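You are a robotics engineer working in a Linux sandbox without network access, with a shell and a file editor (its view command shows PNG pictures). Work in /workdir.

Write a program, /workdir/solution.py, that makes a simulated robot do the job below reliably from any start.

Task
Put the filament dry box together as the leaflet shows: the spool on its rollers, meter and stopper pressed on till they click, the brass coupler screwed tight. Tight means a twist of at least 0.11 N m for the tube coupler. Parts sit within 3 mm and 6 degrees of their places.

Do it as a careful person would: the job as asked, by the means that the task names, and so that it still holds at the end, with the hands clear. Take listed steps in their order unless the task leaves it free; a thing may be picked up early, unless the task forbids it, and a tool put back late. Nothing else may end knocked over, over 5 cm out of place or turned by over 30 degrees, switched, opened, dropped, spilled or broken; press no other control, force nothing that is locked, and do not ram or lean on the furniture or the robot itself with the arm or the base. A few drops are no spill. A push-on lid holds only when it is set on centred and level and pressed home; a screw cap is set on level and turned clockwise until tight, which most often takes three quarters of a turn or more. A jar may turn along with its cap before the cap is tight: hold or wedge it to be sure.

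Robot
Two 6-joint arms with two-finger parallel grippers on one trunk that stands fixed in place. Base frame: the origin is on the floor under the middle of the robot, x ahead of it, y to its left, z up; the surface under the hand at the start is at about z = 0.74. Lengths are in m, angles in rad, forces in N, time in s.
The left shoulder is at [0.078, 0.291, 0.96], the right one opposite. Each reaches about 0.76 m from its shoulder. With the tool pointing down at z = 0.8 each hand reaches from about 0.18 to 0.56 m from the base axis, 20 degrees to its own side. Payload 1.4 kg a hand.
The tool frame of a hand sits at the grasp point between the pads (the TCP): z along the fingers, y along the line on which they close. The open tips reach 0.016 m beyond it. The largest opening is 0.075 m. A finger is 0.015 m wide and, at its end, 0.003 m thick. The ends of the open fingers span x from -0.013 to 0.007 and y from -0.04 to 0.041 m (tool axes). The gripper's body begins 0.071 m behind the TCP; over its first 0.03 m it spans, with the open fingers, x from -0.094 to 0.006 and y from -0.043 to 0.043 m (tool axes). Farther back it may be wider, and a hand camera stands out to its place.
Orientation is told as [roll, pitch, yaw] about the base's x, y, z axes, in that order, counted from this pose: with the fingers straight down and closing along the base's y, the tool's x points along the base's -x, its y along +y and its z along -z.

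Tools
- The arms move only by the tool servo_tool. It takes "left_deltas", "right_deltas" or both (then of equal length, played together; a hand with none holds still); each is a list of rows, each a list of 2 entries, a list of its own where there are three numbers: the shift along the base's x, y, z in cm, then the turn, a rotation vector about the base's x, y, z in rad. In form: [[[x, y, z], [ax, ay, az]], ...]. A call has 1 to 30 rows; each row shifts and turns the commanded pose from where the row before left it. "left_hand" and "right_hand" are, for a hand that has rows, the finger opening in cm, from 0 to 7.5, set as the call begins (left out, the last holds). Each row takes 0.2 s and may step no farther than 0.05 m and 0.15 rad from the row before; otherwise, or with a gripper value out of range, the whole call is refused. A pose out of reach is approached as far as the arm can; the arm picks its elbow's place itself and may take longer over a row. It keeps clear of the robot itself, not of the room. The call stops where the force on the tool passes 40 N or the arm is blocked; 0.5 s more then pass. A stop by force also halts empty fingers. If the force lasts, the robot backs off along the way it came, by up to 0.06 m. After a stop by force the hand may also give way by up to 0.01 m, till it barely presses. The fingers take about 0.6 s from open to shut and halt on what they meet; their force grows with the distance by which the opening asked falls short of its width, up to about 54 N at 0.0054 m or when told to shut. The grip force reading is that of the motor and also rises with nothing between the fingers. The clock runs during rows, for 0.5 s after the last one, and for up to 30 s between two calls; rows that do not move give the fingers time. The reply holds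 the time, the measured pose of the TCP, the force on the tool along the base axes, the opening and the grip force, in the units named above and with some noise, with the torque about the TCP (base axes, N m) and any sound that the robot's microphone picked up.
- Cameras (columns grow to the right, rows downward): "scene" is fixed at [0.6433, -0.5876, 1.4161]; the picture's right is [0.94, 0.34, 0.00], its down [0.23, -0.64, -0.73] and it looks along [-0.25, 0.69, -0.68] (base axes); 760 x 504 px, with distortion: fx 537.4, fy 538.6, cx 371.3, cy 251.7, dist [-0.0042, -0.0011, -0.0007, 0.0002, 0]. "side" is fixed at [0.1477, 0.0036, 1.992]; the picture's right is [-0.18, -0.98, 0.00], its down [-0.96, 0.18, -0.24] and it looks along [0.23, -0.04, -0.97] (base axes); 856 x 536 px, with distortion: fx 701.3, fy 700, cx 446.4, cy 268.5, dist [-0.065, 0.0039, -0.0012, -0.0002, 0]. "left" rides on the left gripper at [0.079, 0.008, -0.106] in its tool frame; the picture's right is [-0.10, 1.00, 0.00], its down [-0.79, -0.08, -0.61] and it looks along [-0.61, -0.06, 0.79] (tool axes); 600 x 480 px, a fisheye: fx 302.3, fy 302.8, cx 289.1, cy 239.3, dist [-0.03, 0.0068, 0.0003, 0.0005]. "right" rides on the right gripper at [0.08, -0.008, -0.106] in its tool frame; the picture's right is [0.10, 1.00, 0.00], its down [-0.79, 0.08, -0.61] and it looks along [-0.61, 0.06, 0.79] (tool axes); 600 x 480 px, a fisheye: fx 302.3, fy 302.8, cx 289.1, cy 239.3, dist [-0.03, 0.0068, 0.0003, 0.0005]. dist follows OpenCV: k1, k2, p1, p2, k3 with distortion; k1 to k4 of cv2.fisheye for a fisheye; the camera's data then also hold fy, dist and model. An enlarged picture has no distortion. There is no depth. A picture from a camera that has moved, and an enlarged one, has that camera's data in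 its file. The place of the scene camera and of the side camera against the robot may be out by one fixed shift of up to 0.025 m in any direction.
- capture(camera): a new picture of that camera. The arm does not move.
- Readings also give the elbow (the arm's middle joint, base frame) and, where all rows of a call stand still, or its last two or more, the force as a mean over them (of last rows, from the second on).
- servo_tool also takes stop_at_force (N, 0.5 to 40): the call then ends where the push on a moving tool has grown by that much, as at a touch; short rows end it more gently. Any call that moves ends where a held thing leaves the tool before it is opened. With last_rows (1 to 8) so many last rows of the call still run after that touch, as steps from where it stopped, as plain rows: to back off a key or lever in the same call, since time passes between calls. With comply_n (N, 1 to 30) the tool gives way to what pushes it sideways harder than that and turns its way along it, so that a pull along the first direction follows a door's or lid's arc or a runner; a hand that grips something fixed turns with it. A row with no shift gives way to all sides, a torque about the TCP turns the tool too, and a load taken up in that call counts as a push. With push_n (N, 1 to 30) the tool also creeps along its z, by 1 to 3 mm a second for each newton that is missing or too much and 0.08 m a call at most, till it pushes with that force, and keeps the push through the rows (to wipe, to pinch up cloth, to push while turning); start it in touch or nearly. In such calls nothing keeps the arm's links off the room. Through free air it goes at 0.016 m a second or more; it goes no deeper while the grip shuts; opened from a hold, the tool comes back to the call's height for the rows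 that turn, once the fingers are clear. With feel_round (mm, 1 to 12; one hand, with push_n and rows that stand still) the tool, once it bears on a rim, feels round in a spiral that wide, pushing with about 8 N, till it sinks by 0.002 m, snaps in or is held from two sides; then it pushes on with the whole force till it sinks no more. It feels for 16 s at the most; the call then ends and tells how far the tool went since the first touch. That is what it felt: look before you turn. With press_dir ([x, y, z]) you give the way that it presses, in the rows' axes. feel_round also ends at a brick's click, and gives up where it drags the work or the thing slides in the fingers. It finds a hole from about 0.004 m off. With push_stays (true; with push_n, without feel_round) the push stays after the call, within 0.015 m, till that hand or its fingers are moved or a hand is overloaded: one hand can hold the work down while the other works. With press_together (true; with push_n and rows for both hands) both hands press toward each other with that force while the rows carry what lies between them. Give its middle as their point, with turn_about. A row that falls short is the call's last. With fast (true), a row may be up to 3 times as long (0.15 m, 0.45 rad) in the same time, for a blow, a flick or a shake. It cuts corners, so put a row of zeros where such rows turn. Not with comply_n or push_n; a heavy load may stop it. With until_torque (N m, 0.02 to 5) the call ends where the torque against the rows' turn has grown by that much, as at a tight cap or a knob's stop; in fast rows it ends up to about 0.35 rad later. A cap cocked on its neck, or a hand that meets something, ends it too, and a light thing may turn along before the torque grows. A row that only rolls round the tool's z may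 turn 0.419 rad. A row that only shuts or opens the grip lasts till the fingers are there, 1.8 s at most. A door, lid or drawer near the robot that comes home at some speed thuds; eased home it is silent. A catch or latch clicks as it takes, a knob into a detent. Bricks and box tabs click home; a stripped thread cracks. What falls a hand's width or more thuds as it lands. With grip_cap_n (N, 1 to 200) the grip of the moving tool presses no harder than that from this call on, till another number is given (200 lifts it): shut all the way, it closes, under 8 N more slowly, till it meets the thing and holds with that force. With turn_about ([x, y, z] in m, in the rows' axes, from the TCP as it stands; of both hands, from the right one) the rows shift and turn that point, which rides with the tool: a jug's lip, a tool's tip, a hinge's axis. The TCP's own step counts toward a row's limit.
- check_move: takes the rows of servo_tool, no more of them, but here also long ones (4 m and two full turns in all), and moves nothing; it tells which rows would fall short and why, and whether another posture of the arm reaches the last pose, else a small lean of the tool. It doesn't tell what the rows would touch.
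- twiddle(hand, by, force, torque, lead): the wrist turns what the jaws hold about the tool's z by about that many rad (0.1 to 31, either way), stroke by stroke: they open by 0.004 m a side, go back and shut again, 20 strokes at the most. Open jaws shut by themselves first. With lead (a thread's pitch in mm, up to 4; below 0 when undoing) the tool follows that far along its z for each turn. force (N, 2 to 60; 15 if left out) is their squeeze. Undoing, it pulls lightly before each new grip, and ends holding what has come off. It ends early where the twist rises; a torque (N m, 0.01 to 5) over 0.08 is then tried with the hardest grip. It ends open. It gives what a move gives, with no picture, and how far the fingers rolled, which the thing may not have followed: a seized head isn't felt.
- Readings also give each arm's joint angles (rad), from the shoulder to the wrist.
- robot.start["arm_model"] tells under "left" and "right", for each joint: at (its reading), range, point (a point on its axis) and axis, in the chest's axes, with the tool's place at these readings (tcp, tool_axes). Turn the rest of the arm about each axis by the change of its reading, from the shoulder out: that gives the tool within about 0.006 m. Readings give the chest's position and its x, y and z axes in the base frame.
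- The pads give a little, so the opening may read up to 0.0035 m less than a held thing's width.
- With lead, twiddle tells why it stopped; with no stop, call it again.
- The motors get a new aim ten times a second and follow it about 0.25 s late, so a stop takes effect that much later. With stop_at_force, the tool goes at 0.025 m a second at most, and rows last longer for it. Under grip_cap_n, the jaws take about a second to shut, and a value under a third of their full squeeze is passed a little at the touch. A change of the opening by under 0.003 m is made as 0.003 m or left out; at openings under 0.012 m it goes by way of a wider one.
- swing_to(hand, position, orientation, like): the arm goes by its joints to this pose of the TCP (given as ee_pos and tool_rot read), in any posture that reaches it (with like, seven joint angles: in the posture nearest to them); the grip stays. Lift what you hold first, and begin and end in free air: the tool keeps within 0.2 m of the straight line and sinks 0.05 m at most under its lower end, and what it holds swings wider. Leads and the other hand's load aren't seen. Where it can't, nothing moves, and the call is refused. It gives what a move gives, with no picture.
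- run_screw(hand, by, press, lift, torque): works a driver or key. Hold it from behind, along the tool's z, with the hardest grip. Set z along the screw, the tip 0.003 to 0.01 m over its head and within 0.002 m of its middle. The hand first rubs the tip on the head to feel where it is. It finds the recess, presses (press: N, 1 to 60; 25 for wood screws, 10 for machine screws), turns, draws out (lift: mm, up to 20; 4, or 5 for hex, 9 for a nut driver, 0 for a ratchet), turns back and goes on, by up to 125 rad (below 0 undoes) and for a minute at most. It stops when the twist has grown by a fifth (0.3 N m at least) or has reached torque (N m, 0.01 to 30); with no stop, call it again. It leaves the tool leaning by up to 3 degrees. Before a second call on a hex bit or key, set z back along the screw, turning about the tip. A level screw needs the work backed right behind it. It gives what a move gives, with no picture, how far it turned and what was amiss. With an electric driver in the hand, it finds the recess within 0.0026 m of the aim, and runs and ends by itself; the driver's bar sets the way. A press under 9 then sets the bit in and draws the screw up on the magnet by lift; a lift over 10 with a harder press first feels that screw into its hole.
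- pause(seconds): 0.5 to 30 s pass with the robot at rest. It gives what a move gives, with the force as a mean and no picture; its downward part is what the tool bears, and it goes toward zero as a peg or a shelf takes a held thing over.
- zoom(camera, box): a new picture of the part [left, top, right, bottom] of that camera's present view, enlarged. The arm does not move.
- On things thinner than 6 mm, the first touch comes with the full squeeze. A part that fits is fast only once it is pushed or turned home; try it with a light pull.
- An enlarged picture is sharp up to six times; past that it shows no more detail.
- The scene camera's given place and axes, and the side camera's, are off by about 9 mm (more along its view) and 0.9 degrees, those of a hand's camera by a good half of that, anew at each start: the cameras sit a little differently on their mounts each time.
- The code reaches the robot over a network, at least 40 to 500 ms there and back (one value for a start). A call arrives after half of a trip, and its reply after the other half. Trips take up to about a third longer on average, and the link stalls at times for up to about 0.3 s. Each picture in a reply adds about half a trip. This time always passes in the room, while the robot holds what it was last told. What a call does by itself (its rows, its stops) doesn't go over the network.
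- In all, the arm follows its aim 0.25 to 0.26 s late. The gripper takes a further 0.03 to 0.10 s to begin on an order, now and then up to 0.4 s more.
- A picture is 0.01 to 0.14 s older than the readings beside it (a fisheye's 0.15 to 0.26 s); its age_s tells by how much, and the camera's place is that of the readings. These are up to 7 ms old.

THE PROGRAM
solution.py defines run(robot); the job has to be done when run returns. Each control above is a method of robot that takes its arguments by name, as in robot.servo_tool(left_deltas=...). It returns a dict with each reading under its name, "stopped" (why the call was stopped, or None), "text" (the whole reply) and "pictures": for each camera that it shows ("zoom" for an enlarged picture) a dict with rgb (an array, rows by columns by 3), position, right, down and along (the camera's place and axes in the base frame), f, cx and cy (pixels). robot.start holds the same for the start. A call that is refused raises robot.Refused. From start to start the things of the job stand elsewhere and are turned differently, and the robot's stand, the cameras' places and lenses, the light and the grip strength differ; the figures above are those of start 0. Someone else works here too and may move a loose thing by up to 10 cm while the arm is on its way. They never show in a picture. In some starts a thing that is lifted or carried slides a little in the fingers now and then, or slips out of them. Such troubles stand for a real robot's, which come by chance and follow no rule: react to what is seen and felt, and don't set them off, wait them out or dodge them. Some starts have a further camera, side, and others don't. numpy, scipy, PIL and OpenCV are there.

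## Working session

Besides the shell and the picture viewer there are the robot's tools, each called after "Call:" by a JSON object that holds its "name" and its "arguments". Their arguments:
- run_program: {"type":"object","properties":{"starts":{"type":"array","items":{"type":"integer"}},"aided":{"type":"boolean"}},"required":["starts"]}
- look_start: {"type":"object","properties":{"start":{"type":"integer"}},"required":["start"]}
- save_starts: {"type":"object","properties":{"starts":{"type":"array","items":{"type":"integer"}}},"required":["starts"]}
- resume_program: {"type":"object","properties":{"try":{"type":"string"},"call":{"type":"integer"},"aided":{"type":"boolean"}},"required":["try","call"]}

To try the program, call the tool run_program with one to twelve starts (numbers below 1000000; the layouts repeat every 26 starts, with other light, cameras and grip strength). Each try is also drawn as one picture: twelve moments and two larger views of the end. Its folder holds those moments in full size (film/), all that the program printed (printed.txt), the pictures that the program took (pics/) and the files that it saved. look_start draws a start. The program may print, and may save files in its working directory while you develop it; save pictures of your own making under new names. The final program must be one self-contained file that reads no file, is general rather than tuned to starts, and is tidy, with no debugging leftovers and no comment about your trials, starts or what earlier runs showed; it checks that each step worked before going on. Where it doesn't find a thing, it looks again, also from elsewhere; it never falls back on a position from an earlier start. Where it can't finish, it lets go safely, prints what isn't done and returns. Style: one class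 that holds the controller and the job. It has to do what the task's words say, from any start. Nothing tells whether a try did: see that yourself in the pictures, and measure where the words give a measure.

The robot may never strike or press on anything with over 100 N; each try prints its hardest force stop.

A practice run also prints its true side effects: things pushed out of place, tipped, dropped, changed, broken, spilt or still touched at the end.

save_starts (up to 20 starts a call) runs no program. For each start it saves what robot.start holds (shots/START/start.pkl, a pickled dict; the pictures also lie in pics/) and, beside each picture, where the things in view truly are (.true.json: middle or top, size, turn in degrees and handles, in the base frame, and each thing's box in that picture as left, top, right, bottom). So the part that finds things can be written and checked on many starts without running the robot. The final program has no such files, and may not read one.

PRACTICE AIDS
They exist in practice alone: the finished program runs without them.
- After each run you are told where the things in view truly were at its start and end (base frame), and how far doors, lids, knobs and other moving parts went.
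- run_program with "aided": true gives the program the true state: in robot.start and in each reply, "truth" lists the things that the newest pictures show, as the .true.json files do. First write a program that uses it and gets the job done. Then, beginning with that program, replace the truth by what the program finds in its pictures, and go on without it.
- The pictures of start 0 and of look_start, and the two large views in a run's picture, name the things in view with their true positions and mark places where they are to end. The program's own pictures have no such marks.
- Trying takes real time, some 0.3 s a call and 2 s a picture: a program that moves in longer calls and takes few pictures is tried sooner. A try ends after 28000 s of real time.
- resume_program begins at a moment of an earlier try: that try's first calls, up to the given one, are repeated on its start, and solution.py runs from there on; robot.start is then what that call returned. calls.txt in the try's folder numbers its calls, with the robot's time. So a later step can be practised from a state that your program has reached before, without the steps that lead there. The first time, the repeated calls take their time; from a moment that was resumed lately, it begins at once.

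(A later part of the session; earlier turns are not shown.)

```bash
cd /workdir && cat src/a_geometry.py src/b_fit.py
```

```text
"""Assemble the filament dry box as its leaflet shows, with two arms and their hand cameras."""
import contextlib
import functools
import itertools
from types import SimpleNamespace as Record

import cv2
import numpy as np
from scipy.spatial import ConvexHull
from scipy.spatial.transform import Rotation

MM = 1e-3
DEG = np.pi / 180
X, Y, Z = np.eye(3)
TABLE, BOARD = 0.74, 0.746      # heights of the table and of the board that the kit lies on


# ---------------------------------------------------------------- poses

def turn(vector):
    """Rotation matrix of a rotation vector."""
    return cv2.Rodrigues(np.asarray(vector, float))[0]


def turn_of(matrix):
    """Rotation vector of a rotation matrix or pose, or of a stack of them."""
    return Rotation.from_matrix(matrix[..., :3, :3]).as_rotvec()


def pose(rotation=np.eye(3), position=(0, 0, 0)):
    result = np.eye(4)
    result[:3, :3], result[:3, 3] = rotation, position
    return result


def shift(vector):
    return pose(position=vector)


def spin(vector):
    return pose(turn(vector))


def inverse(frame):
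    return pose(frame[:3, :3].T, -frame[:3, :3].T @ frame[:3, 3])


def carry(frame, points):
    return np.asarray(points) @ frame[:3, :3].T + frame[:3, 3]


def carry_each(frames, points):
    """Points carried by each frame of a stack."""
    return points @ np.swapaxes(frames[..., :3, :3], -1, -2) + frames[..., None, :3, 3]


def spins(axis, angles):
    """A stack of frames turned about one axis."""
    cross = np.zeros((4, 4))
    cross[:3, :3] = np.cross(np.eye(3), axis)
    angles = np.asarray(angles, float)[..., None, None]
    return np.eye(4) + np.sin(angles) * cross + (1 - np.cos(angles)) * (cross @ cross)


def unit(vector):
    return vector / np.maximum(np.linalg.norm(vector, axis=-1, keepdims=True), 1e-12)


def length(vector):
    return np.linalg.norm(vector, axis=-1)


def nudged(frame, step):
    """The frame shifted by step[:3] and turned about its own origin by step[3:], in outer axes."""
    return pose(turn(step[3:]) @ frame[:3, :3], frame[:3, 3] + step[:3])


def between(start, end):
    """The step that takes one frame to another, as nudged() reads it."""
    return np.r_[end[:3, 3] - start[:3, 3], turn_of(end[:3, :3] @ start[:3, :3].T)]


def swing(start, end):
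    """The shortest rotation that takes one direction to another."""
    axis = np.cross(start, end)
    return turn(unit(axis) * np.arctan2(length(axis), start @ end))


def heading(frame, axis=0):
    return np.arctan2(frame[1, axis], frame[0, axis])


def standing(position, yaw=0.0):
    return pose(turn(Z * yaw), position)


def lean(frame):
    """Angle between a frame's z and the vertical."""
    return np.arccos(np.clip(frame[2, 2], -1, 1))


# ---------------------------------------------------------------- cameras

def lens_pose(picture):
    left, _, right = np.linalg.svd(np.c_[picture["right"], picture["down"], picture["along"]])
    return pose(left @ right, picture["position"])


def project(lens, points):
    """Pixels of points given in the camera's axes."""
    x, y, z = np.moveaxis(np.asarray(points, float), -1, 0)
    k = lens.get("dist")
    if lens.get("model") == "fisheye":
        radius = np.maximum(np.hypot(x, y), 1e-12)
        angle = np.arctan2(radius, z)
        scale = angle * np.polyval([*k[::-1], 1], angle ** 2) / radius
    else:
        z = np.maximum(z, 1e-4)
        scale = 1 / z
        if k is not None:
            scale = scale * np.polyval([k[4], k[1], k[0], 1], np.minimum((x * x + y * y) / z ** 2, 2))
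    return np.stack([lens["f"] * x * scale + lens["cx"], lens.get("fy", lens["f"]) * y * scale + lens["cy"]], -1)


def sight_lines(lens, pixels):
    """Unit directions, in the camera's axes, of pixels."""
    pixels = np.asarray(pixels, float)
    flat = (pixels - [lens["cx"], lens["cy"]]) / [lens["f"], lens.get("fy", lens["f"])]
    seen = length(flat)[..., None]
    true, k = seen, lens.get("dist")
    if lens.get("model") == "fisheye":
        for _ in range(5):
            true = seen / np.polyval([*k[::-1], 1], true ** 2)
        return np.concatenate([unit(flat) * np.sin(true), np.cos(true)], -1)
    if k is not None:
        for _ in range(5):
            true = seen / np.polyval([k[4], k[1], k[0], 1], true ** 2)
    return unit(np.concatenate([unit(flat) * true, np.ones_like(true)], -1))


# ---------------------------------------------------------------- colours

# Each paint as ranges of log(red / green), log(blue / green) and log(brightness / the wood's).
PAINTS = {
    "teal": ((-9, -0.30), (-0.35, 0.17), (-9, 9)),
    "red": ((0.6, 9), (-0.6, 0.4), (-9, 9)),
    "blue": ((-9, -0.04), (0.08, 9), (-9, 9)),
    "purple": ((0.12, 9), (0.05, 9), (-9, 9)),
    "brass": ((-9, 0.75), (-9, -0.48), (-9, 9)),
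    "white": ((-0.05, 0.17), (-0.24, 0.1), (-1.7, 9)),
    "grey": ((-0.06, 0.2), (-0.3, 0.08), (-3, 0.25)),
    "granule": ((0.18, 0.6), (-0.8, -0.24), (-1.9, 0.1)),
    "black": ((-0.2, 0.42), (-0.6, 0.2), (-9, -0.8)),
    "display": ((-0.12, 0.09), (-0.33, -0.08), (-1.3, 9)),
    "card": ((0.18, 0.45), (-0.55, -0.2), (-1.7, 0.1)),
    "finger": ((-0.2, 0.2), (-0.33, 0.2), (-9, -0.35)),
    "paper": ((-0.05, 0.16), (-0.22, 0.1), (-0.6, 9)),
    "pale": ((0.08, 0.225), (-0.46, -0.22), (-0.5, 9)),
    "any": ((-9, 9), (-9, 9), (-9, 9)),
    "lit brass": ((-0.1, 0.75), (-9, -0.52), (-9, 9)),
    "lit white": ((-0.05, 0.15), (-0.13, 0.1), (0.03, 9)),
    "lit grey": ((-0.06, 0.15), (-0.125, 0.08), (-0.7, 0.2)),
    "lit granule": ((0.18, 0.6), (-0.8, -0.24), (-1.3, 0.1)),
    "lit card": ((0.18, 0.45), (-0.55, -0.2), (-1.2, 0.1)),
    "lit display": ((-0.12, 0.08), (-0.3, -0.08), (-0.6, 9)),
}
PAINT_NAMES = list(PAINTS)
PAINT_RANGES = np.array(list(PAINTS.values()), np.float32)
WOOD_CHROMA = np.array([0.17, -0.31])


def wood_tone(rgb):
    """Log colour of the table's wood in a picture: the white balance and brightness reference."""
    tones = np.log(rgb[::4, ::4].reshape(-1, 3) + 4.0)
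    red, blue = tones[:, 0] - tones[:, 1], tones[:, 2] - tones[:, 1]
    wood = tones[(red > 0.03) & (red < 0.36) & (blue < -0.14) & (blue > -0.55)]
    if len(wood) < 300:
        return None
    wood = wood[wood[:, 1] >= np.median(wood[:, 1])]
    green = np.median(wood[:, 1])
    red, blue = np.median(wood[:, [0, 2]] - wood[:, [1]], 0) - WOOD_CHROMA
    return np.array([green + red, green, green + blue], np.float32)


def likeness(tones, paint):
    """How well balanced log colours match a paint (an index into PAINTS), from 0 to 1."""
    features = np.stack([tones[..., 0] - tones[..., 1], tones[..., 2] - tones[..., 1], tones[..., 1]], -1)
    ranges = PAINT_RANGES[paint]
    inside = np.minimum(features - ranges[..., 0], ranges[..., 1] - features) / np.float32([0.06, 0.06, 0.3])
    return np.clip(0.5 + inside, 0, 1).min(-1)


def blurred(view, sigma):
    sigma = 0.7 * 1.5 ** max(0, round(np.log(sigma / 0.7) / np.log(1.5)))
    if sigma not in view.cache:
        view.cache[sigma] = cv2.GaussianBlur(view.rgb.astype(np.float32), (0, 0), sigma)
    return view.cache[sigma]


# ---------------------------------------------------------------- shapes

def block(x, y, z):
    return np.array(list(itertools.product(x, y, z)), float)


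def lathe(profile, centre=(0, 0), sides=36):
    """Corner points of a body of revolution about z, from (radius, height) pairs."""
    angles = np.arange(sides) * 2 * np.pi / sides
    return np.array([[centre[0] + r * np.cos(a), centre[1] + r * np.sin(a), z] for r, z in profile for a in angles])


def slab(half_x, half_y, corner, heights):
    """Corner points of a plate with rounded corners."""
    angles = np.linspace(0, np.pi / 2, 6)
    return np.array([[sx * (half_x - corner * (1 - np.cos(a))), sy * (half_y - corner * (1 - np.sin(a))), z]
                     for sx in (-1, 1) for sy in (-1, 1) for a in angles for z in heights])


def shape(*solids):
    """A union of convex solids, each given as (paint, corner points in mm), with its edges."""
    corners, ends, sides, planes, paints = [], [], [], [], []
    for paint, points in solids:
        hull = ConvexHull(points * MM)
        _, first, face = np.unique(np.round(hull.equations, 6) + 0.0, axis=0, return_index=True, return_inverse=True)
        face = face.ravel()
        for i, k in itertools.product(range(len(face)), range(3)):
            j = hull.neighbors[i, k]
            if face[i] < face[j]:
                ends.append(np.delete(hull.simplices[i], k) + sum(map(len, corners)))
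                sides.append(hull.equations[[i, j], :3])
        corners.append(points * MM)
        planes.append(hull.equations[first])
        paints.append(PAINT_NAMES.index(paint))
    corners, sides = np.concatenate(corners), np.array(sides)
    low, high = corners.min(0), corners.max(0)
    return Record(corners=corners, ends=np.array(ends), sides=sides, planes=planes, paints=paints, low=low, high=high,
                  sharp=(sides[:, 0] * sides[:, 1]).sum(1) < np.cos(24 * DEG), centre=(low + high) / 2)


def cast(model, origin, directions):
    """Distance, paint and normal of what rays meet first on a shape (inf and -1 for a miss)."""
    count = len(directions)
    nearest, paints, normals = np.full(count, np.inf), np.full(count, -1), np.zeros((count, 3))
    for planes, paint in zip(model.planes, model.paints):
        slope = directions @ planes[:, :3].T
        slope[np.abs(slope) < 1e-9] = 1e-9
        reach = -(planes[:, :3] @ origin + planes[:, 3]) / slope
        entries = np.where(slope < 0, reach, -np.inf)
        face = entries.argmax(1)
        entry = entries[np.arange(count), face]
        hit = (entry > 0) & (entry < np.minimum(np.where(slope > 0, reach, np.inf).min(1), nearest))
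        nearest[hit], paints[hit], normals[hit] = entry[hit], paint, planes[face[hit], :3]
    return nearest, paints, normals


def first_hits(eye, rays, others):
    """Distance along each ray to the nearest of the (shape, pose) pairs."""
    depths = np.full(len(rays), np.inf)
    for model, frame in others:
        middle, radius = carry(frame, model.centre) - eye, length(model.high - model.low) / 2
        near = np.flatnonzero(rays @ middle > np.sqrt(max(middle @ middle - radius ** 2, 0)) - (length(middle) < radius))
        if len(near):
            depths[near] = np.minimum(depths[near], cast(model, carry(inverse(frame), eye), rays[near] @ frame[:3, :3])[0])
    return depths


def hidden(eye, points, others):
    """Which points lie behind, or just in front of, one of the (shape, pose) pairs."""
    return first_hits(eye, unit(points - eye), others) < length(points - eye) + MM


def in_picture(view, points, border=3):
    local = carry(inverse(view.pose), points)
    pixels = project(view.lens, local)
    height, width = view.rgb.shape[:2]
    inside = (local[:, 2] > 0.02) & (pixels > border).all(1) & (pixels < [width - border, height - border]).all(1)
    if view.lens.get("model") == "fisheye":
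        inside &= unit(local)[:, 2] > np.cos(60 * DEG)
    return inside


def visible_edges(model, frame, view, grain, count, others=()):
    """Points along the edges of a shape that a view should show, with the paints on their two sides."""
    eye = carry(inverse(frame), view.pose[:3, 3])
    start, end = model.corners[model.ends[:, 0]], model.corners[model.ends[:, 1]]
    facing = ((eye - start)[:, None] * model.sides).sum(2) > 0
    chosen = np.flatnonzero((facing[:, 0] != facing[:, 1]) | (facing[:, 0] & model.sharp))
    spans = length(np.cross(end - start, unit(start - eye)))[chosen]
    marks = (np.arange(count) + 0.5) / count * spans.sum()
    slot = np.searchsorted(np.cumsum(spans), marks)
    edge, share = chosen[slot], (1 - (np.cumsum(spans)[slot] - marks) / spans[slot])[:, None]
    points = start[edge] * (1 - share) + end[edge] * share
    along = unit(end - start)[edge]
    across = unit(np.cross(along, points - eye))
    rays = unit(np.concatenate([points - grain * across, points + grain * across, points]) - eye)
    depth, paint, normal = (a.reshape(3, count, *a.shape[1:]) for a in cast(model, eye, rays))
    keep = (depth[2] > length(points - eye) - 0.4 * MM) & in_picture(view, carry(frame, points))
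    keep &= (paint[0] != paint[1]) | ((paint[0] >= 0) & ((normal[0] * normal[1]).sum(1) < np.cos(30 * DEG)))
    for side in (-1, 1):
        rest = np.flatnonzero(keep)
        beside = carry(frame, points[rest] + side * (grain + MM) * across[rest])
        keep[rest] = ~hidden(view.pose[:3, 3], beside, [*view.blockers, *others])
    rise = (normal[1] - normal[0]) @ frame[2, :3]
    return Record(points=points[keep], along=along[keep], across=across[keep], paint=paint[:2, keep], rise=rise[keep],
                  edge=edge[keep], share=share[keep])


def match_edges(edges, frame, view, reach):
    """For each edge point, the offset across the edge (pixels) of the best matching edge in the picture."""
    to_lens = inverse(view.pose) @ frame
    pixels = project(view.lens, carry(to_lens, edges.points))
    along = unit(project(view.lens, carry(to_lens, edges.points + 1e-4 * edges.along)) - pixels)
    sideways = (project(view.lens, carry(to_lens, edges.points + 1e-4 * edges.across)) - pixels) / 1e-4
    normal = unit(sideways - along * (sideways * along).sum(1, keepdims=True))
    scale = np.median((sideways * normal).sum(1))
    step = max(0.8, reach * scale / 10)
    taps = np.arange(-13, 14) * step
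    grid = (pixels[:, None, None] + taps[None, :, None, None] * normal[:, None, None]
            + np.array([-1.5, 0, 1.5])[None, None, :, None] * step * along[:, None, None])
    grid = grid.reshape(len(pixels), -1, 2).astype(np.float32)
    strip = cv2.remap(blurred(view, 0.8 * step), grid, None, cv2.INTER_LINEAR, borderMode=cv2.BORDER_REPLICATE)
    strip = strip.reshape(len(pixels), len(taps), 3, 3).mean(2)
    tones = np.log(strip + 4) - view.tone
    slope = strip[:, 2:] - strip[:, :-2]
    steep = length(slope)
    contrast = steep[:, 2:-2] / (length(strip[:, 3:-3]) + 30)
    score = contrast ** 2 / (contrast ** 2 + 0.05 ** 2)
    score *= (steep[:, 2:-2] >= steep[:, 1:-3]) & (steep[:, 2:-2] > steep[:, 3:-1])
    flanks = (tones[:, 1:-5], tones[:, 5:-1])
    for side in (0, 1):
        own, other = edges.paint[side][:, None], edges.paint[1 - side][:, None]
        score *= np.where(own >= 0, 0.1 + 0.9 * likeness(flanks[side], own), 1 - 0.7 * likeness(flanks[side], other))
    matt_crease = ((edges.paint[0] == edges.paint[1]) & (edges.paint[0] != PAINT_NAMES.index("brass")))[:, None]
    score *= np.where(matt_crease & (edges.rise[:, None] * np.sign(slope[:, 2:-2, 1]) < -0.25), 0.15, 1)
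    best = (score * np.exp(-0.5 * (taps[3:-3] / max(reach * scale * 0.7, 2)) ** 2)).argmax(1)
    rows = np.arange(len(best))
    before, peak, after = (steep[rows, best + k] for k in (1, 2, 3))
    offset = taps[best + 3] + step * np.clip(0.5 * (before - after) / np.minimum(before - 2 * peak + after, -1e-6), -1, 1)
    return Record(pixels=pixels + offset[:, None] * normal, normal=normal, score=score[rows, best], scale=scale)


def edge_gaps(edges, matches, frame, view):
    """Distances (m, at the shape) between projected edge points and their matches."""
    pixels = project(view.lens, carry(inverse(view.pose) @ frame, edges.points))
    return ((matches.pixels - pixels) * matches.normal).sum(1) / matches.scale


def fit(model, start, views, spread, reaches=(8, 4, 2, 1, 1), count=500, prior=None, others=()):
    """Pose of a shape that lays its edges on those in the views.

    spread is the uncertainty of the prior pose (start, unless given) as six standard deviations or as a covariance;
    reaches are the search widths in mm. The result's support is the share of the expected edges that was found.
    """
    prior = start if prior is None else prior
    spread = np.asarray(spread, float)
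    stiffness = np.diag(spread ** -2) if spread.ndim == 1 else np.linalg.inv(spread)
    frame, found, normal = start, [], stiffness
    for reach in np.array(reaches) * MM:
        found, independent = [], 60 * min(1.0, MM / reach)
        for view in views:
            pixel = length(carry(frame, model.centre) - view.pose[:3, 3]) / view.lens["f"]
            edges = visible_edges(model, frame, view, max(1.3 * pixel, 0.12 * reach, 0.3 * MM), count, others)
            if len(edges.points) >= 8:
                found.append((edges, match_edges(edges, frame, view, reach), view, max(0.2 * reach, 0.5 * pixel)))
        for _ in range(4):
            normal, pull = stiffness.copy(), stiffness @ between(frame, prior)
            for edges, matches, view, sigma in found:
                gaps = edge_gaps(edges, matches, frame, view)
                slopes = np.stack([gaps - edge_gaps(edges, matches, nudged(frame, 1e-5 * e), view) for e in np.eye(6)], 1) / 1e-5
                weight = matches.score / (1 + (gaps / (1.5 * sigma)) ** 2) / sigma ** 2 * independent / count
                normal += slopes.T @ (slopes * weight[:, None])
                pull += slopes.T @ (gaps * weight)
            frame = nudged(frame, np.linalg.solve(normal, pull))
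    hits = [m.score * (np.abs(edge_gaps(e, m, frame, v)) < max(2 * sigma, 0.5 * MM)) for e, m, v, sigma in found]
    hits = np.concatenate(hits) if hits else np.zeros(0)
    return Record(pose=frame, support=hits.sum() / (len(hits) + 0.04 * count), seen=len(hits) / count,
                  covariance=np.linalg.inv(normal), found=found)
```

```bash
cd /workdir && cat src/c_models.py src/d_arms.py
```

```text
# ---------------------------------------------------------------- the kit and the gripper (mm)

def base_shape():
    solids = [("teal", slab(102, 48, 6, (0, 7)))]
    for s in (-1, 1):
        for x0, x1, c0, c1 in ((-95, -39.4, 2, 1.5), (-32.6, 32.6, 1.5, 1.5), (39.4, 95, 1.5, 2)):
            solids.append(("teal", np.r_[block((x0, x1), (s * 31, s * 40), (1, 25)),
                                         block((x0 + c0, x1 - c1), (s * 31, s * 38), (28.8,))]))
        solids += [("teal", block((-95, 95), (s * 31, s * 40), (1, 19))),
                   ("teal", block((-95, 95), (s * 38, s * 40), (1, 24.9))),
                   ("teal", block((s * 62, s * 65.5), (-31, 31), (1, 23.7))),
                   ("teal", block((s * 90.5, s * 94), (-31, 31), (1, 23.7)))]
        solids += [("teal", block((e * 62, e * 94), (s * 26.5, s * 31), (1, 23.7))) for e in (-1, 1)]
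    return shape(*solids)


def hood_shape():
    solids = [("teal", slab(99, 44, 4, (140.3, 143))),
              ("teal", np.r_[slab(21.8, 6.8, 2, (142, 165)), slab(20.3, 5.3, 1, (166.8,))]),
              ("white", lathe([(4.9, 143), (4.9, 150.2), (3.9, 151.2)], (46, -22), 20)),
              ("brass", lathe([(5, 143), (5, 150), (4, 151)], (76, 16), 20))]
    ring = lathe([(20.8, 142), (20.8, 149.3), (24.3, 142), (24.3, 149.3)], (-62, 0), 24).reshape(4, 24, 3)
    solids += [("teal", np.r_[ring[:, k - 1], ring[:, k]]) for k in range(24)]
    for s in (-1, 1):
        solids += [("teal", block((-98.6, 98.6), (s * 41.2, s * 44), (0, 6))),
                   ("teal", block((s * 96.3, s * 98.7), (-43.9, 43.9), (0, 6)))]
    return shape(*solids)


def both_ends(*solids):
    return [(paint, points * [1, 1, s]) for paint, points in solids for s in (-1, 1)]


def basket_shape():
    rim = [slab(145 - inset, 115 - inset, 20 - inset, (0,)) for inset in (0, 4.5)]
    order = np.argsort(np.arctan2(rim[0][:, 1], rim[0][:, 0]))
    outer, inner = rim[0][order], rim[1][order]
    walls = [np.array([outer[k - 1], outer[k], inner[k - 1], inner[k]]) for k in range(len(order))]
    return shape(*[("paper", np.r_[wall, wall + Z * 60]) for wall in walls])


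LEAFLET_SLANT = 30 * DEG
SHAPES = {
    "leaflet": shape(("paper", carry(spin(Y * LEAFLET_SLANT), block((0, 3), (-210, 210), (1, 297))))),
    "basket": basket_shape(),
    "board": shape(("pale", slab(285, 150, 8, (0, 6))), ("grey", block((147, 243), (-110, -42), (5, 8.5))),
                   *[("grey", np.r_[block((156, 244), (50, 110), (5, 9)), block(end, (50, 110), (21,))])
                     for end in ((156, 159), (241, 244))]),
    "base": base_shape(),
    "hood": hood_shape(),
    "roller": shape(("white", lathe([(8, -25), (8, 25)], sides=24)),
                    *both_ends(("white", lathe([(8, 24), (10.5, 26.5), (10.5, 29.6)], sides=24)),
                               ("any", lathe([(2.3, 27), (2.3, 36.5)], sides=16)))),
    "spool": shape(("purple", lathe([(53.7, -19.5), (53.7, 19.5)], sides=48)),
                   *both_ends(("card", lathe([(60, 19.5), (60, 22)], sides=48)),
                              ("black", lathe([(16, 0), (16, 22.05)], sides=24)))),
    "cartridge": shape(("grey", np.r_[slab(11, 25, 2, (-27.8, 27.8)), slab(9.8, 23.8, 1, (-29, 29))]),
                       ("granule", block((-11.05, 11.05), (-22.5, 22.5), (-23.5, 23.5))),
                       ("granule", block((-8.3, 8.3), (-25.05, 25.05), (-23.5, 23.5)))),
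    "meter": shape(("black", lathe([(20.5, -8), (20.5, 7), (19.5, 8)])),
                   ("display", block((-15, 15), (-8.6, 8.6), (0, 8.05)))),
    "stopper": shape(("red", lathe([(8.5, -7.7), (8.5, 6.2), (7, 7.7)])),
                     ("black", lathe([(5, -7.75), (5, 0)], sides=24))),
    "coupler": shape(("brass", lathe([(10.7, -9), (10.7, 3)])), ("blue", lathe([(6, 3), (6, 7.5)])),
                     ("blue", lathe([(7, 7), (7, 9)])), ("any", lathe([(2, 8), (2, 9.02)], sides=24))),
}
FINGER_SECTIONS = ((16, -4.1, 5.3, -0.3, 2), (14.5, -5.5, 6.5, -0.35, 2.5), (-13, -30, 6.8, 0.66, 7.5),
                   (-53.7, -66.1, 6.6, 3.25, 24.8))      # z, back x, front x, inner y, outer y
PALM = shape(("finger", block((-96, 9), (-70, 70), (-85, -50))), ("finger", lathe([(30, -200), (30, -80)], (-44, 0), 12)))


@functools.lru_cache
def fingers_shape(opening):
    half = opening / 2 / MM
    solids = []
    for s in (-1, 1):
        cuts = [block((back, front), (s * (half + inner), s * (half + outer)), (z,))
                for z, back, front, inner, outer in FINGER_SECTIONS]
        solids += [("finger", np.concatenate(cuts[:3])), ("finger", np.concatenate(cuts[2:]))]
    return shape(*solids)



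# ---------------------------------------------------------------- kinematics

# Joint axes and their offsets from the joint before: swivel, shoulder, elbow, wrist pitch, wrist side, roll.
LINKS = ((Z, (0, 0, 0)), (Y, (0.02, 0, 0)), (Y, (0, 0, 0.264)), (Y, (-0.06, 0, 0.245)), (-X, (0, 0, 0.074)), (Z, (0, 0, 0)))
TOOL_OFFSET = np.array([0.044, 0, 0.1663])
UPPER_ARM, FOREARM, ELBOW_CRANK = 0.264, np.hypot(0.245, 0.06), np.arctan2(0.06, 0.245)
JOINT_LOW = np.array([-2.2, -1.0, ELBOW_CRANK + 0.25, -1.535, -1.535, -2.059])
JOINT_HIGH = np.array([2.2, 2.05, 2.9, 1.535, 1.535, 2.059])
FRICTION_LAG = np.array([10, 24, 15, 13, 16, 14]) * 1e-3      # how far a joint trails its command
STIFFNESS = np.array([80, 80, 80, 12, 10, 10])               # N m per rad
BACKLASH = np.array([3.3, 0, 0, 0, 2.1, 1.5]) * 1e-3
# Expected size of an arm's errors: joint zeros, sag, the foot's pose, the tool's pose.
ERROR_SPREAD = np.repeat([0.03, 0.04, 0.007, 0.012, 0.002, 0.005], [6, 4, 3, 3, 3, 3])


def link_frames(joints):
    """Frames of the six links and of the tool, relative to the arm's foot; joints may be a stack."""
    frames = [np.eye(4)]
    for k, (axis, offset) in enumerate(LINKS):
        frames.append(frames[-1] @ shift(offset) @ spins(axis, joints[..., k]))
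    return frames[1:] + [frames[-1] @ shift(TOOL_OFFSET)]


def solve_joints(tool):
    """Joint angles for tool poses relative to the arm's foot (nan where out of reach)."""
    x, z = tool[..., :3, 0], tool[..., :3, 2]
    wrist = tool[..., :3, 3] - TOOL_OFFSET[0] * x - TOOL_OFFSET[2] * z
    swivel = np.arctan2(wrist[..., 1], wrist[..., 0])
    level = np.swapaxes(spins(Z, swivel)[..., :3, :3], -1, -2)
    x, z, wrist = (np.moveaxis((level @ v[..., None])[..., 0], -1, 0) for v in (x, z, wrist))
    pitch, side = np.arctan2(z[0], z[2]) % (2 * np.pi), np.arcsin(np.clip(z[1], -1, 1))
    out = wrist[0] - LINKS[1][1][0] - LINKS[4][1][2] * np.sin(pitch)
    up = wrist[2] - LINKS[4][1][2] * np.cos(pitch)
    cosine = (out ** 2 + up ** 2 - UPPER_ARM ** 2 - FOREARM ** 2) / (2 * UPPER_ARM * FOREARM)
    bend = np.where(np.abs(cosine) < 1, np.arccos(np.clip(cosine, -1, 1)), np.nan)
    shoulder = np.arctan2(out, up) - np.arctan2(FOREARM * np.sin(bend), UPPER_ARM + FOREARM * np.cos(bend))
    roll = np.arctan2(x[1] * np.cos(side) - (x[0] * np.sin(pitch) + x[2] * np.cos(pitch)) * np.sin(side),
                      x[0] * np.cos(pitch) - x[2] * np.sin(pitch))
    elbow = bend + ELBOW_CRANK
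    return np.stack([swivel, shoulder, elbow, pitch - shoulder - elbow, side, roll], -1)


def joint_errors(errors, joints):
    """How far the links stand from their readings: zero offsets, and sag in proportion to gravity's lever."""
    slopes = np.cumsum(joints[..., 1:4], -1) - [0, ELBOW_CRANK, 0]
    levers = np.cumsum((np.sin(slopes) * [UPPER_ARM, FOREARM, 0.14])[..., ::-1], -1)[..., ::-1]
    sideways = -0.07 * np.sin(joints[..., 4:5]) * np.cos(slopes[..., 2:])
    still = np.zeros_like(sideways)
    return errors[:6] + np.concatenate([still, errors[6:9] * levers, -errors[9] * sideways, still], -1)


def true_frames(arm, joints, errors=None):
    """Where the links and the tool of an arm really are, by its calibration."""
    errors = arm.errors if errors is None else errors
    frames = [nudged(arm.foot, errors[10:16]) @ f for f in link_frames(joints + joint_errors(errors, joints))]
    return frames[:-1] + [frames[-1] @ nudged(np.eye(4), errors[16:])]


def true_tool(arm, joints=None):
    return true_frames(arm, arm.joints if joints is None else joints)[-1]


def joints_for(arm, tool):
    """The joint angles at which the tool really has the given poses."""
    ideal = solve_joints(inverse(nudged(arm.foot, arm.errors[10:16])) @ tool @ inverse(nudged(np.eye(4), arm.errors[16:])))
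    return ideal - joint_errors(arm.errors, ideal - arm.errors[:6])


def joint_room(joints):
    """Distance from the nearest joint limit, negative where a pose is out of reach."""
    return np.nan_to_num(np.minimum(joints - JOINT_LOW, JOINT_HIGH - joints).min(-1), nan=-1)


def tool_slopes(arm, joints, point):
    """Motion of a point that rides with the tool, and the tool's turn, per joint angle."""
    frames = true_frames(arm, joints)
    axes = [frame[:3, :3] @ axis for frame, (axis, _) in zip(frames, LINKS)]
    return np.array([np.r_[np.cross(axis, point - frame[:3, 3]), axis] for frame, axis in zip(frames, axes)]).T


def calibrate(arms, sightings, landmark):
    """Errors of the arms, and the pose of a landmark, that best explain how the hand cameras saw it."""
    size = len(ERROR_SPREAD)
    state = np.concatenate([arm.errors for arm in arms] + [np.zeros(6)])
    level = between(landmark, standing([*landmark[:2, 3], BOARD], heading(landmark)))
    expected = np.r_[np.zeros(size * len(arms)), level]
    spread = np.concatenate([ERROR_SPREAD] * len(arms) + [[1, 1, 0.003, 0.012, 0.012, 1]])

    def gaps(values):
        place, result = nudged(landmark, values[-6:]), np.zeros((len(sightings), 6))
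        for k, arm in enumerate(arms):
            own = [i for i, s in enumerate(sightings) if s.arm is arm]
            if own:
                tools = true_frames(arm, np.array([sightings[i].joints for i in own]), values[k * size:(k + 1) * size])[-1]
                seen = tools @ np.array([sightings[i].from_tool for i in own])
                result[own] = np.c_[seen[:, :3, 3] - place[:3, 3], turn_of(seen @ inverse(place))]
        return result / np.repeat([0.0009, 0.004], 3)

    for _ in range(4):
        now = gaps(state)
        weight = np.repeat(1 / (1 + (now ** 2).sum(1) / (4 * np.median((now ** 2).sum(1)) + 12)), 6)
        slopes = np.stack([(gaps(state + 1e-6 * e) - now).ravel() for e in np.eye(len(state))], 1) / 1e-6
        state = state - np.linalg.solve(slopes.T @ (slopes * weight[:, None]) + np.diag(spread ** -2),
                                        slopes.T @ (now.ravel() * weight) + (state - expected) / spread ** 2)
    return [state[k * size:(k + 1) * size] for k in range(len(arms))], nudged(landmark, state[-6:])


# ---------------------------------------------------------------- clearance

FAR = 0.03              # clearances beyond this are not told apart
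BODY_MARGIN = 0.009     # what the robot keeps between an arm and its body
FOREARM_BALLS = np.array([(-0.06, 0, 0.1), (-0.06, 0, 0.17), (-0.06, 0, 0.245)])
WRIST_BALLS = np.array([(0, 0, 0.04), (-0.06, 0, 0.074)])


def box(frame, half_sizes):
    return Record(frame=frame, half=np.array(half_sizes, float), round=False)


def drum(frame, radius, half_height):
    return Record(frame=frame, half=np.array([radius, radius, half_height], float), round=True)


def upright_box(x, y, z):
    """A box from three (low, high) pairs in mm."""
    limits = np.array([x, y, z]) * MM
    return box(shift(limits.mean(1)), np.diff(limits)[:, 0] / 2)


def upright_drum(radius, z, centre=(0, 0)):
    return drum(shift(np.array([*centre, np.mean(z)]) * MM), radius * MM, (z[1] - z[0]) / 2 * MM)


# The robot's stand, its mast, and the feet of the arms with their plates.
BODY = [upright_box((-100, 160), (-420, 420), (790, 855)), upright_drum(45, (850, 1600), (-30, 0)),
        *[upright_drum(65, (850, 1050), (60, y)) for y in (-300, 300)],
        *[upright_box((-100, 80), (y - 105, y + 105), (850, 878)) for y in (-300, 300)]]


def placed(solids, frame):
    return [Record(frame=frame @ solid.frame, half=solid.half, round=solid.round) for solid in solids]


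def distance_to(solid, points):
    """Signed distance from points to a box or drum."""
    local = carry(inverse(solid.frame), points)
    if solid.round:
        beyond = np.stack([length(local[..., :2]), np.abs(local[..., 2])], -1) - solid.half[1:]
    else:
        beyond = np.abs(local) - solid.half
    return length(np.maximum(beyond, 0)) + np.minimum(beyond.max(-1), 0)


def clearance(balls, radii, solids):
    """For each set of balls (sets, balls, 3), the least gap to the solids."""
    gaps = np.full(balls.shape[:2], FAR)
    x, y, z = (np.ascontiguousarray(balls[..., k]) for k in range(3))
    for solid in solids:
        centre, extent = solid.frame[:3, 3], np.abs(solid.frame[:3, :3]) @ solid.half + FAR
        near = np.nonzero((np.abs(z - centre[2]) < extent[2] + radii) & (np.abs(x - centre[0]) < extent[0] + radii)
                          & (np.abs(y - centre[1]) < extent[1] + radii))
        gaps[near] = np.minimum(gaps[near], distance_to(solid, balls[near]) - radii[near[1]])
    return gaps.min(1)


def in_sight(eyes, points, solids):
    """Whether the lines from eyes to points pass the solids' bounding boxes."""
    free = np.ones(np.broadcast(eyes, points).shape[:-1], bool)
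    for solid in solids:
        start, end = carry(inverse(solid.frame), eyes), carry(inverse(solid.frame), points)
        planes = np.array([(side * solid.half - start) / (end - start + 1e-9) for side in (-1, 1)])
        free &= np.maximum(planes.min(0).max(-1), 0) > np.minimum(planes.max(0).min(-1), 1)
    return free


def hand_balls(opening):
    """Balls (x, y, z, radius) in the tool frame that fill the hand; the farther from the tips, the more padded."""
    balls = [(90, 0, -132, 30)] + [(x, 0, -122, 14) for x in (0, 20, 40, 60)] + [(-44, 0, z, 38) for z in (-105, -135, -165)]
    balls += [(x, y, -76, 18) for x in (-84, -57, -31, -4) for y in (-40, -13, 13, 40)]
    for z, back, thickness, count in ((14.5, -5.5, 3, 3), (9, -10, 4, 4), (2, -17, 5, 4), (-6, -24, 7, 4), (-16, -34, 10, 4),
                                      (-28, -53, 15, 4), (-40, -78, 21, 5), (-55, -97, 29, 5)):
        radius = thickness / 2
        balls += [(x, side * (opening / 2 / MM + radius), z, radius + max(0, -z) / 20)
                  for x in np.linspace(back + radius, 6.5 - radius, count) for side in (-1, 1)]
    return np.array(balls) * MM


def arm_clearance(arm, joints, balls, solids):
    """Least gap between the solids and an arm whose tool carries the given balls, for a stack of joint angles.

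    The robot keeps clear of its own body by its readings, so that has to be allowed for as well.
    """
    def gaps(errors, solids):
        frames = true_frames(arm, joints, errors)
        centres = np.concatenate([carry_each(frames[-1], balls[:, :3]), carry_each(frames[2], FOREARM_BALLS),
                                  carry_each(frames[3], WRIST_BALLS)], 1)
        return clearance(centres, np.r_[balls[:, 3], [0.05] * 5], solids)

    return np.minimum(gaps(arm.errors, solids), gaps(0 * arm.errors, BODY) - BODY_MARGIN)


def strides(start, end, size):
    """Evenly spaced joint angles from just after start to end, no joint moving by more than size at a time."""
    count = max(1, int(np.ceil(np.abs(end - start).max() / size)))
    return start + (end - start) * (np.arange(1, count + 1) / count)[:, None]
```

```bash
cd /workdir && cat src/e_kinds.py src/f_search.py
```

```text
# ---------------------------------------------------------------- what is known of each kind of thing

def attitudes(tilts, yaws, axis=Y):
    """Ways to lie: each a tilt with the yaws that it may have, all in degrees."""
    return [(spin(axis * tilt * DEG), yaws) for tilt in tilts]


def filling(solid):
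    """Balls (x, y, z, radius) that fill a box or drum."""
    radius = np.clip(solid.half.min() / 2, min(solid.half.min(), 5 * MM), 20 * MM)
    inner = solid.half - radius
    points = block(*(np.linspace(-half, half, int(np.ceil(half / radius / 0.9)) + 1) for half in inner))
    if solid.round:
        points[:, :2] *= np.minimum(1, inner[0] / np.maximum(length(points[:, :2]), 1e-9))[:, None]
    return np.c_[carry(solid.frame, points), np.full(len(points), radius)]


def kind(name, paints, voxel, rests, solids):
    """paints: the colours it is searched by; voxel: the search's grain in mm; rests: how it may lie;
    solids: the room it takes up."""
    balls = np.concatenate([filling(solid) for solid in solids])
    return Record(name=name, shape=SHAPES[name], paints=paints, voxel=voxel * MM, rests=rests, solids=solids, balls=balls,
                  core=np.random.default_rng(0).choice(balls[:, :3], 30), size=length(SHAPES[name].high - SHAPES[name].low))


HALF_TURN, FULL_TURN, FLAT = range(0, 180, 15), range(0, 360, 15), attitudes([0], [0])
KINDS = {k.name: k for k in (
    kind("base", ["teal"], 10, attitudes([0], range(0, 180, 9)),
         [upright_box((-102, 102), (-48, 48), (0, 7)), upright_box((-95, 95), (31, 40), (0, 29)),
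          upright_box((-95, 95), (-40, -31), (0, 29)), upright_box((62, 94), (-31, 31), (0, 24)),
          upright_box((-94, -62), (-31, 31), (0, 24))]),
    kind("hood", ["teal"], 10, attitudes([0], range(0, 360, 9)),
         [upright_box((-99, 99), (-44, 44), (0, 143)), upright_box((-22, 22), (-7, 7), (140, 167)),
          upright_drum(24.3, (140, 149.3), (-62, 0)), upright_drum(5, (140, 151), (46, -22)),
          upright_drum(5, (140, 151), (76, 16))]),
    kind("leaflet", ["paper"], 10, attitudes([0], range(-40, 41, 4)),
         [box(pose(turn(Y * LEAFLET_SLANT), (0.078, 0, 0.127)), (0.005, 0.21, 0.15)), upright_box((60, 230), (-210, 210), (0, 100))]),
    kind("basket", ["paper"], 10, attitudes([0], range(0, 180, 9)),
         [upright_box((-149, 149), (-119, 119), (0, 63)), upright_box((-115, 115), (-80, 80), (0, 100))]),
    kind("board", ["lit grey", "pale"], 10, attitudes([0], range(0, 360, 3)),
         [upright_box((-285, 285), (-150, 150), (0, 6)), upright_box((147, 243), (-110, -42), (0, 8.5)),
          upright_box((147, 243), (-110, -101), (0, 18)), upright_box((147, 243), (-51, -42), (0, 18)),
          upright_box((156, 244), (50, 110), (0, 12)), upright_box((156, 172), (50, 110), (0, 21)),
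          upright_box((228, 244), (50, 110), (0, 21)), upright_box((-600, -310), (-150, 150), (0, 48))]),
    kind("spool", ["purple", "lit card"], 7, attitudes([90], HALF_TURN) + attitudes([70, 52, 35], FULL_TURN) + FLAT,
         [upright_drum(60, (-22, 22))]),
    kind("cartridge", ["lit grey", "lit granule"], 4,
         attitudes([0, 90], HALF_TURN) + attitudes([30, 62], FULL_TURN) + attitudes([90], HALF_TURN, X),
         [upright_box((-11, 11), (-25, 25), (-29, 29))]),
    kind("roller", ["lit white"], 4, attitudes([90], HALF_TURN) + FLAT,
         [upright_drum(8, (-36.5, 36.5)), upright_drum(10.5, (24, 29.6)), upright_drum(10.5, (-29.6, -24))]),
    kind("meter", ["black", "lit display"], 4, attitudes([0], range(0, 180, 20)), [upright_drum(20.5, (-8, 8))]),
    kind("stopper", ["red"], 4, FLAT + attitudes([90], range(0, 360, 30)), [upright_drum(8.5, (-7.7, 7.7))]),
    kind("coupler", ["lit brass", "blue"], 4, FLAT + attitudes([100], range(0, 360, 30)),
         [upright_drum(11, (-9, 3)), upright_drum(7, (0, 9))]),
)}

PAD = np.array([1, 0, 10.5]) * MM        # where the pads bear on a small thing, in the tool frame


def grips(*families):
    """Tool poses in a part's frame. Each family is (point between the pads in mm, closing axis, the fingers'
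    direction, pitches about the closing axis in degrees, width in mm, cost)."""
    tools, widths, costs = [], [], []
    for point, closing, fingers, pitches, width, cost in families:
        upright = pose(np.c_[np.cross(closing, fingers), closing, fingers], np.array(point) * MM)
        tools += [upright @ spin(Y * pitch * DEG) @ shift(-PAD) for pitch in pitches]
        widths += [width * MM] * len(pitches)
        costs += [cost] * len(pitches)
    return Record(tools=np.array(tools), widths=np.array(widths), costs=np.array(costs, float))


def pinches(level, closing, pitches, width):
    """Families of grips on a round part from above. The fingertips reach down to a level of the part, in mm,
    and stay clear of the table if it lies on its side."""
    families = []
    for pitch in pitches:
        cos, sin = np.cos(pitch * DEG), np.sin(pitch * DEG)
        back = np.sign(sin) * max(0, 5.5 * abs(sin) + 6 * abs(cos) + 2.7 - width / 2)
        families.append((np.cross(Z, closing) * back + Z * (level + 5.5 * cos + 5 * abs(sin)), closing, -Z, [pitch], width, 0))
    return families


def pick_ups(width, height):
    """Families of further grips that only serve to take a small drum that lies on its side."""
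    return ([((1.5, 0, 0), side * Y, -X, range(-50, 51, 10), width, 0.3) for side in (-1, 1)]
            + [((1.5, 0, 0), side * Z, -X, [0], height, 0.3) for side in (-1, 1)])


def handling(name, squeeze, weight, rim, looks, leeway, turns, stands, grips):
    """squeeze and weight in N; rim: the height over its seat at which a part that is off centre lands, and looks: those
    at which it is lined up, in mm; leeway: how far aside, up (mm) and turned (degrees) it may seem when it is seated;
    turns: its symmetries; stands: the attitudes in which it may be put aside."""
    vars(KINDS[name]).update(squeeze=squeeze, weight=weight, rim=rim * MM, looks=np.array(looks) * MM,
                             leeway=np.multiply(leeway, [MM, MM, DEG]), turns=np.array(turns), stands=stands, grips=grips)


def yawed(step, span=180, attitude=np.eye(4)):
    return [each @ attitude for each in spins(Z, np.arange(0, span, step) * DEG)]


ON_SIDE, ROUND = spin(Y * np.pi / 2), yawed(10, 360)
ROUND_BOTH_WAYS = ROUND + yawed(10, 360, spin(X * np.pi))
SLIGHT, STEEP = range(-40, 41, 10), range(-70, 71, 10)
handling("roller", 20, 0.2, 17.5, (36, 24), (4, 4, 6), ROUND_BOTH_WAYS, yawed(45, 180, ON_SIDE),
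         grips(*[((1, 0, z), Y, -X, STEEP, 16, abs(z) / 40) for z in (-10, 0, 10)]))
handling("cartridge", 20, 0.4, 16.5, (35, 23), (4, 5, 6), [np.eye(4)] + [spin(axis * np.pi) for axis in (X, Y, Z)],
         yawed(45) + yawed(45, 180, ON_SIDE),
         grips(*[((0, 0, z), X, -Z, STEEP, 22, cost) for z, cost in ((12, 0), (19, 0.3))],
               *[((0, 0, z), Y, -Z, STEEP, 50, cost) for z, cost in ((12, 0.15), (19, 0.45))],
               ((0, 0, 0), Y, -X, SLIGHT, 50, 0.3)))
handling("spool", 30, 3.0, 4.5, (40, 26, 11), (2.8, 3.5, 3.5), ROUND_BOTH_WAYS, yawed(30, 180, ON_SIDE),
         grips(*[((r, 0, 0), Z, -X, range(-45, 46, 15), 44, cost) for r, cost in ((33, 0), (45, 0.5))],
               *[((36.5, side * aside, 14), side * X, -Z, [pitch], 47.5, 2)      # by the hub's hole and the rim
                 for side in (-1, 1) for pitch, aside in ((-40, -4), (-30, -1), (-20, 2), (-10, 4), (0, 6))]))
handling("hood", 30, 2.5, 21.5, (146, 136, 75, 40, 28), (4, 4, 2.5), [np.eye(4)], yawed(45, 360),
         grips(*[((0, 0, 153), axis * s, -Z, range(-50, 51, 5), width, cost)
                 for axis, width, cost in ((X, 44, 0), (Y, 14, 1)) for s in (-1, 1)]))
handling("meter", 25, 0.2, 6.3, (25, 13), (4, 3.8, 6), [np.eye(4)], yawed(120, 360),
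         grips(*[family for each in ROUND for family in pinches(1.8, each[:3, 0], SLIGHT, 41)]))
handling("stopper", 25, 0.05, 8.2, (27, 15), (4, 4.5, 10), ROUND, [np.eye(4)] + yawed(90, 360, ON_SIDE),
         grips(*pinches(-2.7, Y, STEEP, 17), *pick_ups(17, 15.4)))
handling("coupler", 20, 0.2, 8, (27, 15), (4, 5.3, 10), ROUND, [np.eye(4)] + yawed(90, 360, ON_SIDE),
         grips(*pinches(-4.5, Y, STEEP, 21.6), *pick_ups(21.6, 18)))


def seats(*places, attitude=np.eye(4)):
    return [shift(np.array(place) * MM) @ attitude for place in places]


# Where each kind of part belongs: the thing that carries it, and its poses in that thing's frame.
SEATS = {
    "roller": ("base", seats((-36, 0, 22), (36, 0, 22), attitude=spin(X * np.pi / 2))),
    "cartridge": ("base", seats((-78, 0, 36.5), (78, 0, 36.5))),
    "spool": ("base", seats((0, 0, 79), attitude=spin(X * np.pi / 2))),
    "hood": ("base", seats((0, 0, 7.5)) + seats((0, 0, 7.5), attitude=spin(Z * np.pi))),
    "stopper": ("hood", seats((46, -22, 150))),
    "meter": ("hood", seats((-62, 0, 151))),
    "coupler": ("hood", seats((76, 16, 152))),
}

PARTS = ("roller 1", "roller 2", "cartridge 1", "cartridge 2", "spool", "hood", "stopper", "meter", "coupler")
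STEPS = (PARTS[:4], PARTS[2:5], PARTS[5:])      # parts that are checked together
PRESSED = ("stopper", "meter")
FASTENED = (*PRESSED, "coupler")
PRESSING = (8, 14, 20, 25, 30, 34)        # N
TWIST = 0.16                              # N m, a safe margin over tight
PITCH, MOST_TURNS = 1 * MM, 6             # of the coupler's thread
SNUG = 0.08                               # N m, from where the coupler is turned slowly
BRISK, SLOW = 2.5 * DEG, 0.5 * DEG        # its turn in one row
HARD = 50                                 # N, the grip for pressing and screwing

FURNITURE = [upright_box((-1000, 2000), (-2000, 2000), (0, 740)), *BODY]
UNSEEN = [upright_box((150, 1000), (-1000, 1000), (700, 920)), upright_box((590, 1000), (-1000, 1000), (700, 1020))]
WORK_AREA = np.array([[0.16, -0.72], [0.76, 0.46]])


# ---------------------------------------------------------------- searching by colour

WOOD_COLOURED = ("lit granule", "lit card")
LARGE = 0.35        # things of this size lie flat on the table


def spots_in(area, spacing):
    return block(*(np.arange(low, high, spacing) for low, high in area.T), (BOARD + 0.014,))


def open_sight(view):
    """Which pixels of a view are covered neither by the hand nor by the rim of the lens."""
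    if "open" not in view.cache:
        height, width = view.rgb.shape[:2]
        grid = np.stack(np.meshgrid(np.arange(3, width, 6), np.arange(3, height, 6)), -1)
        rays = sight_lines(view.lens, grid.reshape(-1, 2))
        free = (rays[:, 2] > np.cos(58 * DEG)) & ~hidden(view.pose[:3, 3], carry(view.pose, rays), view.blockers)
        free = cv2.erode(free.reshape(grid.shape[:2]).astype(np.uint8), np.ones((3, 3)))
        view.cache["open"] = cv2.resize(free, (width, height), interpolation=cv2.INTER_NEAREST).astype(np.float32)
    return view.cache["open"]


def depth_map(view, others):
    """Distance from the camera to the (shape, pose) pairs, for each pixel of a view."""
    height, width = view.rgb.shape[:2]
    grid = np.stack(np.meshgrid(np.arange(2, width, 4), np.arange(2, height, 4)), -1)
    depths = first_hits(view.pose[:3, 3], sight_lines(view.lens, grid.reshape(-1, 2)) @ view.pose[:3, :3].T, others)
    depths = np.minimum(depths, 9).reshape(grid.shape[:2]).astype(np.float32)
    return cv2.resize(cv2.erode(depths, np.ones((2, 2))), (width, height), interpolation=cv2.INTER_NEAREST)


def colour_volumes(views, paints, axes):
    """For each paint and each voxel of a grid, the share of the views in which the voxel shows that paint."""
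    points = np.stack(np.meshgrid(*axes, indexing="ij"), -1).reshape(len(axes[0]), -1, 3).astype(np.float32)
    votes = np.zeros((*points.shape[:2], len(paints)), np.float32)
    weights = np.full((*points.shape[:2], 1), 5, np.float32)
    for view in views:
        local = carry(inverse(view.pose).astype(np.float32), points)
        tones = np.log(blurred(view, 1.0) + 4) - view.tone
        layers = [likeness(tones, PAINT_NAMES.index(paint)) for paint in paints] + [open_sight(view) * view.cache.get("depth", 9)]
        layers = cv2.remap(np.dstack(layers).astype(np.float32), project(view.lens, local).astype(np.float32), None, cv2.INTER_NEAREST)
        distances = length(local)[..., None]
        weight = (distances < layers[..., -1:]) * (local[..., 2:] > 0.02) / (0.04 + distances ** 2)
        votes += weight * layers[..., :-1]
        weights += weight
    return np.ascontiguousarray((votes / weights).reshape(*map(len, axes), -1).transpose(3, 2, 0, 1))


@functools.lru_cache
def templates(name, rest):
    """For each paint of a resting thing, points about it with the share of the views from above that show them so."""
    kind, tilt = KINDS[name], KINDS[name].rests[rest][0]
    corners = carry(tilt, kind.shape.corners)
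    low, high = corners.min(0), corners.max(0)
    points = np.random.default_rng(0).uniform(low - kind.voxel * (X + Y) * 2.5, high + kind.voxel * (2.5 - Z), (6000, 3))
    seen = []
    for k in range(14):
        eye = (low + high) / 2 + turn(Z * k * 2.4) @ turn(Y * 0.23 * np.sqrt(k)) @ Z * 0.4
        local = carry(inverse(tilt), np.r_[[eye], points])
        seen.append(cast(kind.shape, local[0], unit(local[1:] - local[0]))[1])
    seen, result = np.array(seen), []
    for paint in kind.paints:
        shares = np.mean(seen == PAINT_NAMES.index(paint.split()[-1]), 0, np.float32)
        unlike = (shares < 0.3 * shares.max()) & (np.mean(seen < 0, 0) < (0.35 if paint in WOOD_COLOURED else 2))
        chosen = np.r_[np.flatnonzero(shares >= 0.65 * shares.max())[:50], np.flatnonzero(unlike)[:80]]
        result.append((points[chosen] - Z * low[2], shares[chosen]))
    return shift(-Z * low[2]) @ tilt, result


def concordance(volume, cells, shares, size):
    """For each place of a template in a volume, how well the two agree: 1 if fully, 0 if not at all."""
    total, squares, products = np.zeros((3, *size), np.float32)
    for (i, j, k), share in zip(cells, shares - shares.mean()):
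        window = volume[k, i:i + size[0], j:j + size[1]]
        total += window
        squares += window * window
        products += share * window
    return 2 * products / (squares - 2 * shares.mean() * total + shares @ shares + 1e-3)


def search(kind, views, area, levels):
    """Likely poses of a kind of thing that rests at one of the levels, the best first."""
    rests = [templates(kind.name, rest) for rest in range(len(kind.rests))]
    every = np.concatenate([points for _, paints in rests for points, _ in paints])
    pad = int(length(every[:, :2]).max() / kind.voxel) + 1
    axes = [np.arange(low - pad * kind.voxel, high + pad * kind.voxel, kind.voxel) for low, high in area.T]
    axes.append(np.arange(min(levels), max(levels) + every[:, 2].max() + kind.voxel, kind.voxel))
    volumes = colour_volumes(views, kind.paints, axes)
    size, found = np.array(volumes.shape[2:]) - 2 * pad, []
    for number, ((_, yaws), (rest, paints)) in enumerate(zip(kind.rests, rests)):
        for yaw, level in itertools.product(yaws, levels):
            frame, scores = standing(Z * level, yaw * DEG), -0.12 * (number > 0) - 0.05 * (level > levels[0])
            for volume, (points, shares) in zip(volumes, paints):
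                cells = np.round((carry(frame, points) - Z * axes[2][0]) / kind.voxel).astype(int) + [pad, pad, 0]
                scores = scores + concordance(volume, cells, shares, size) / len(paints)
            peaks = np.argwhere((scores == cv2.dilate(scores, np.ones((7, 7)))) & (scores > 0.15))
            found += [Record(score=scores[i, j], pose=shift([axes[0][i + pad], axes[1][j + pad], 0]) @ frame @ rest)
                      for i, j in peaks]
    return sorted(found, key=lambda guess: -guess.score)


def distinct(guesses, apart, turned=np.pi):
    """The guesses without those that lie as near to a better one as the given distance and angle."""
    kept = []
    for guess in guesses[:1500]:
        if not any(length(guess.pose[:3, 3] - other.pose[:3, 3]) < apart
                   and np.trace(guess.pose[:3, :3].T @ other.pose[:3, :3]) >= 1 + 2 * np.cos(turned) - 1e-6 for other in kept):
            kept.append(guess)
            if len(kept) == 30:
                break
    return kept


def best_views(views, points, others, count):
    """The views that show most of some points, from nearby and from different sides."""
    usable = []
    for view in views:
        eye, shown = view.pose[:3, 3], points[in_picture(view, points, 8)]
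        share = np.sum(~hidden(eye, shown, [*view.blockers, *others])) / len(points)
        if share > 0.2:
            usable.append(Record(view=view, direction=unit(eye - points.mean(0)), merit=share / length(eye - points.mean(0))))
    chosen = []
    while usable and len(chosen) < count:
        best = usable.pop(int(np.argmax([each.merit for each in usable])))
        chosen.append(best.view)
        for each in usable:
            each.merit *= min(1, 0.5 + length(each.direction - best.direction))
    return chosen


def candidates(kind, views, area, levels, things, tries=16):
    """Poses of a kind of thing whose colours and edges the views show where no known thing is, the best first."""
    others = [(thing.kind.shape, thing.pose) for thing in things]
    solids = [solid for thing in things for solid in placed(thing.kind.solids, thing.pose)]
    for view in views:
        view.cache["depth"] = depth_map(view, others)
    guesses = search(kind, views, area, levels)[:1500]
    if guesses:
        cores = carry_each(np.array([guess.pose for guess in guesses]), kind.core)
        guesses = list(itertools.compress(guesses, clearance(cores, np.zeros(cores.shape[1]), solids) > -0.008))
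    grain, found = kind.voxel / MM, []
    spread = np.array([2 * kind.voxel] * 3 + [0.12] * 3)
    if kind.size > LARGE:
        spread[2:5] = 0.001, 0.002, 0.002
    for guess in distinct(guesses, 4 * kind.voxel, 28 * DEG)[:tries]:
        if guess.score > 0.55 * guesses[0].score:
            chosen = best_views(views, carry(guess.pose, kind.core), others, 4)
            result = fit(kind.shape, guess.pose, chosen, spread,
                         (2.5 * grain, 1.6 * grain, grain, 3, 2.5), 160, others=others)
            result.score = result.support + 0.5 * guess.score
            found.append(result)
    return sorted(found, key=lambda result: -result.score)
```

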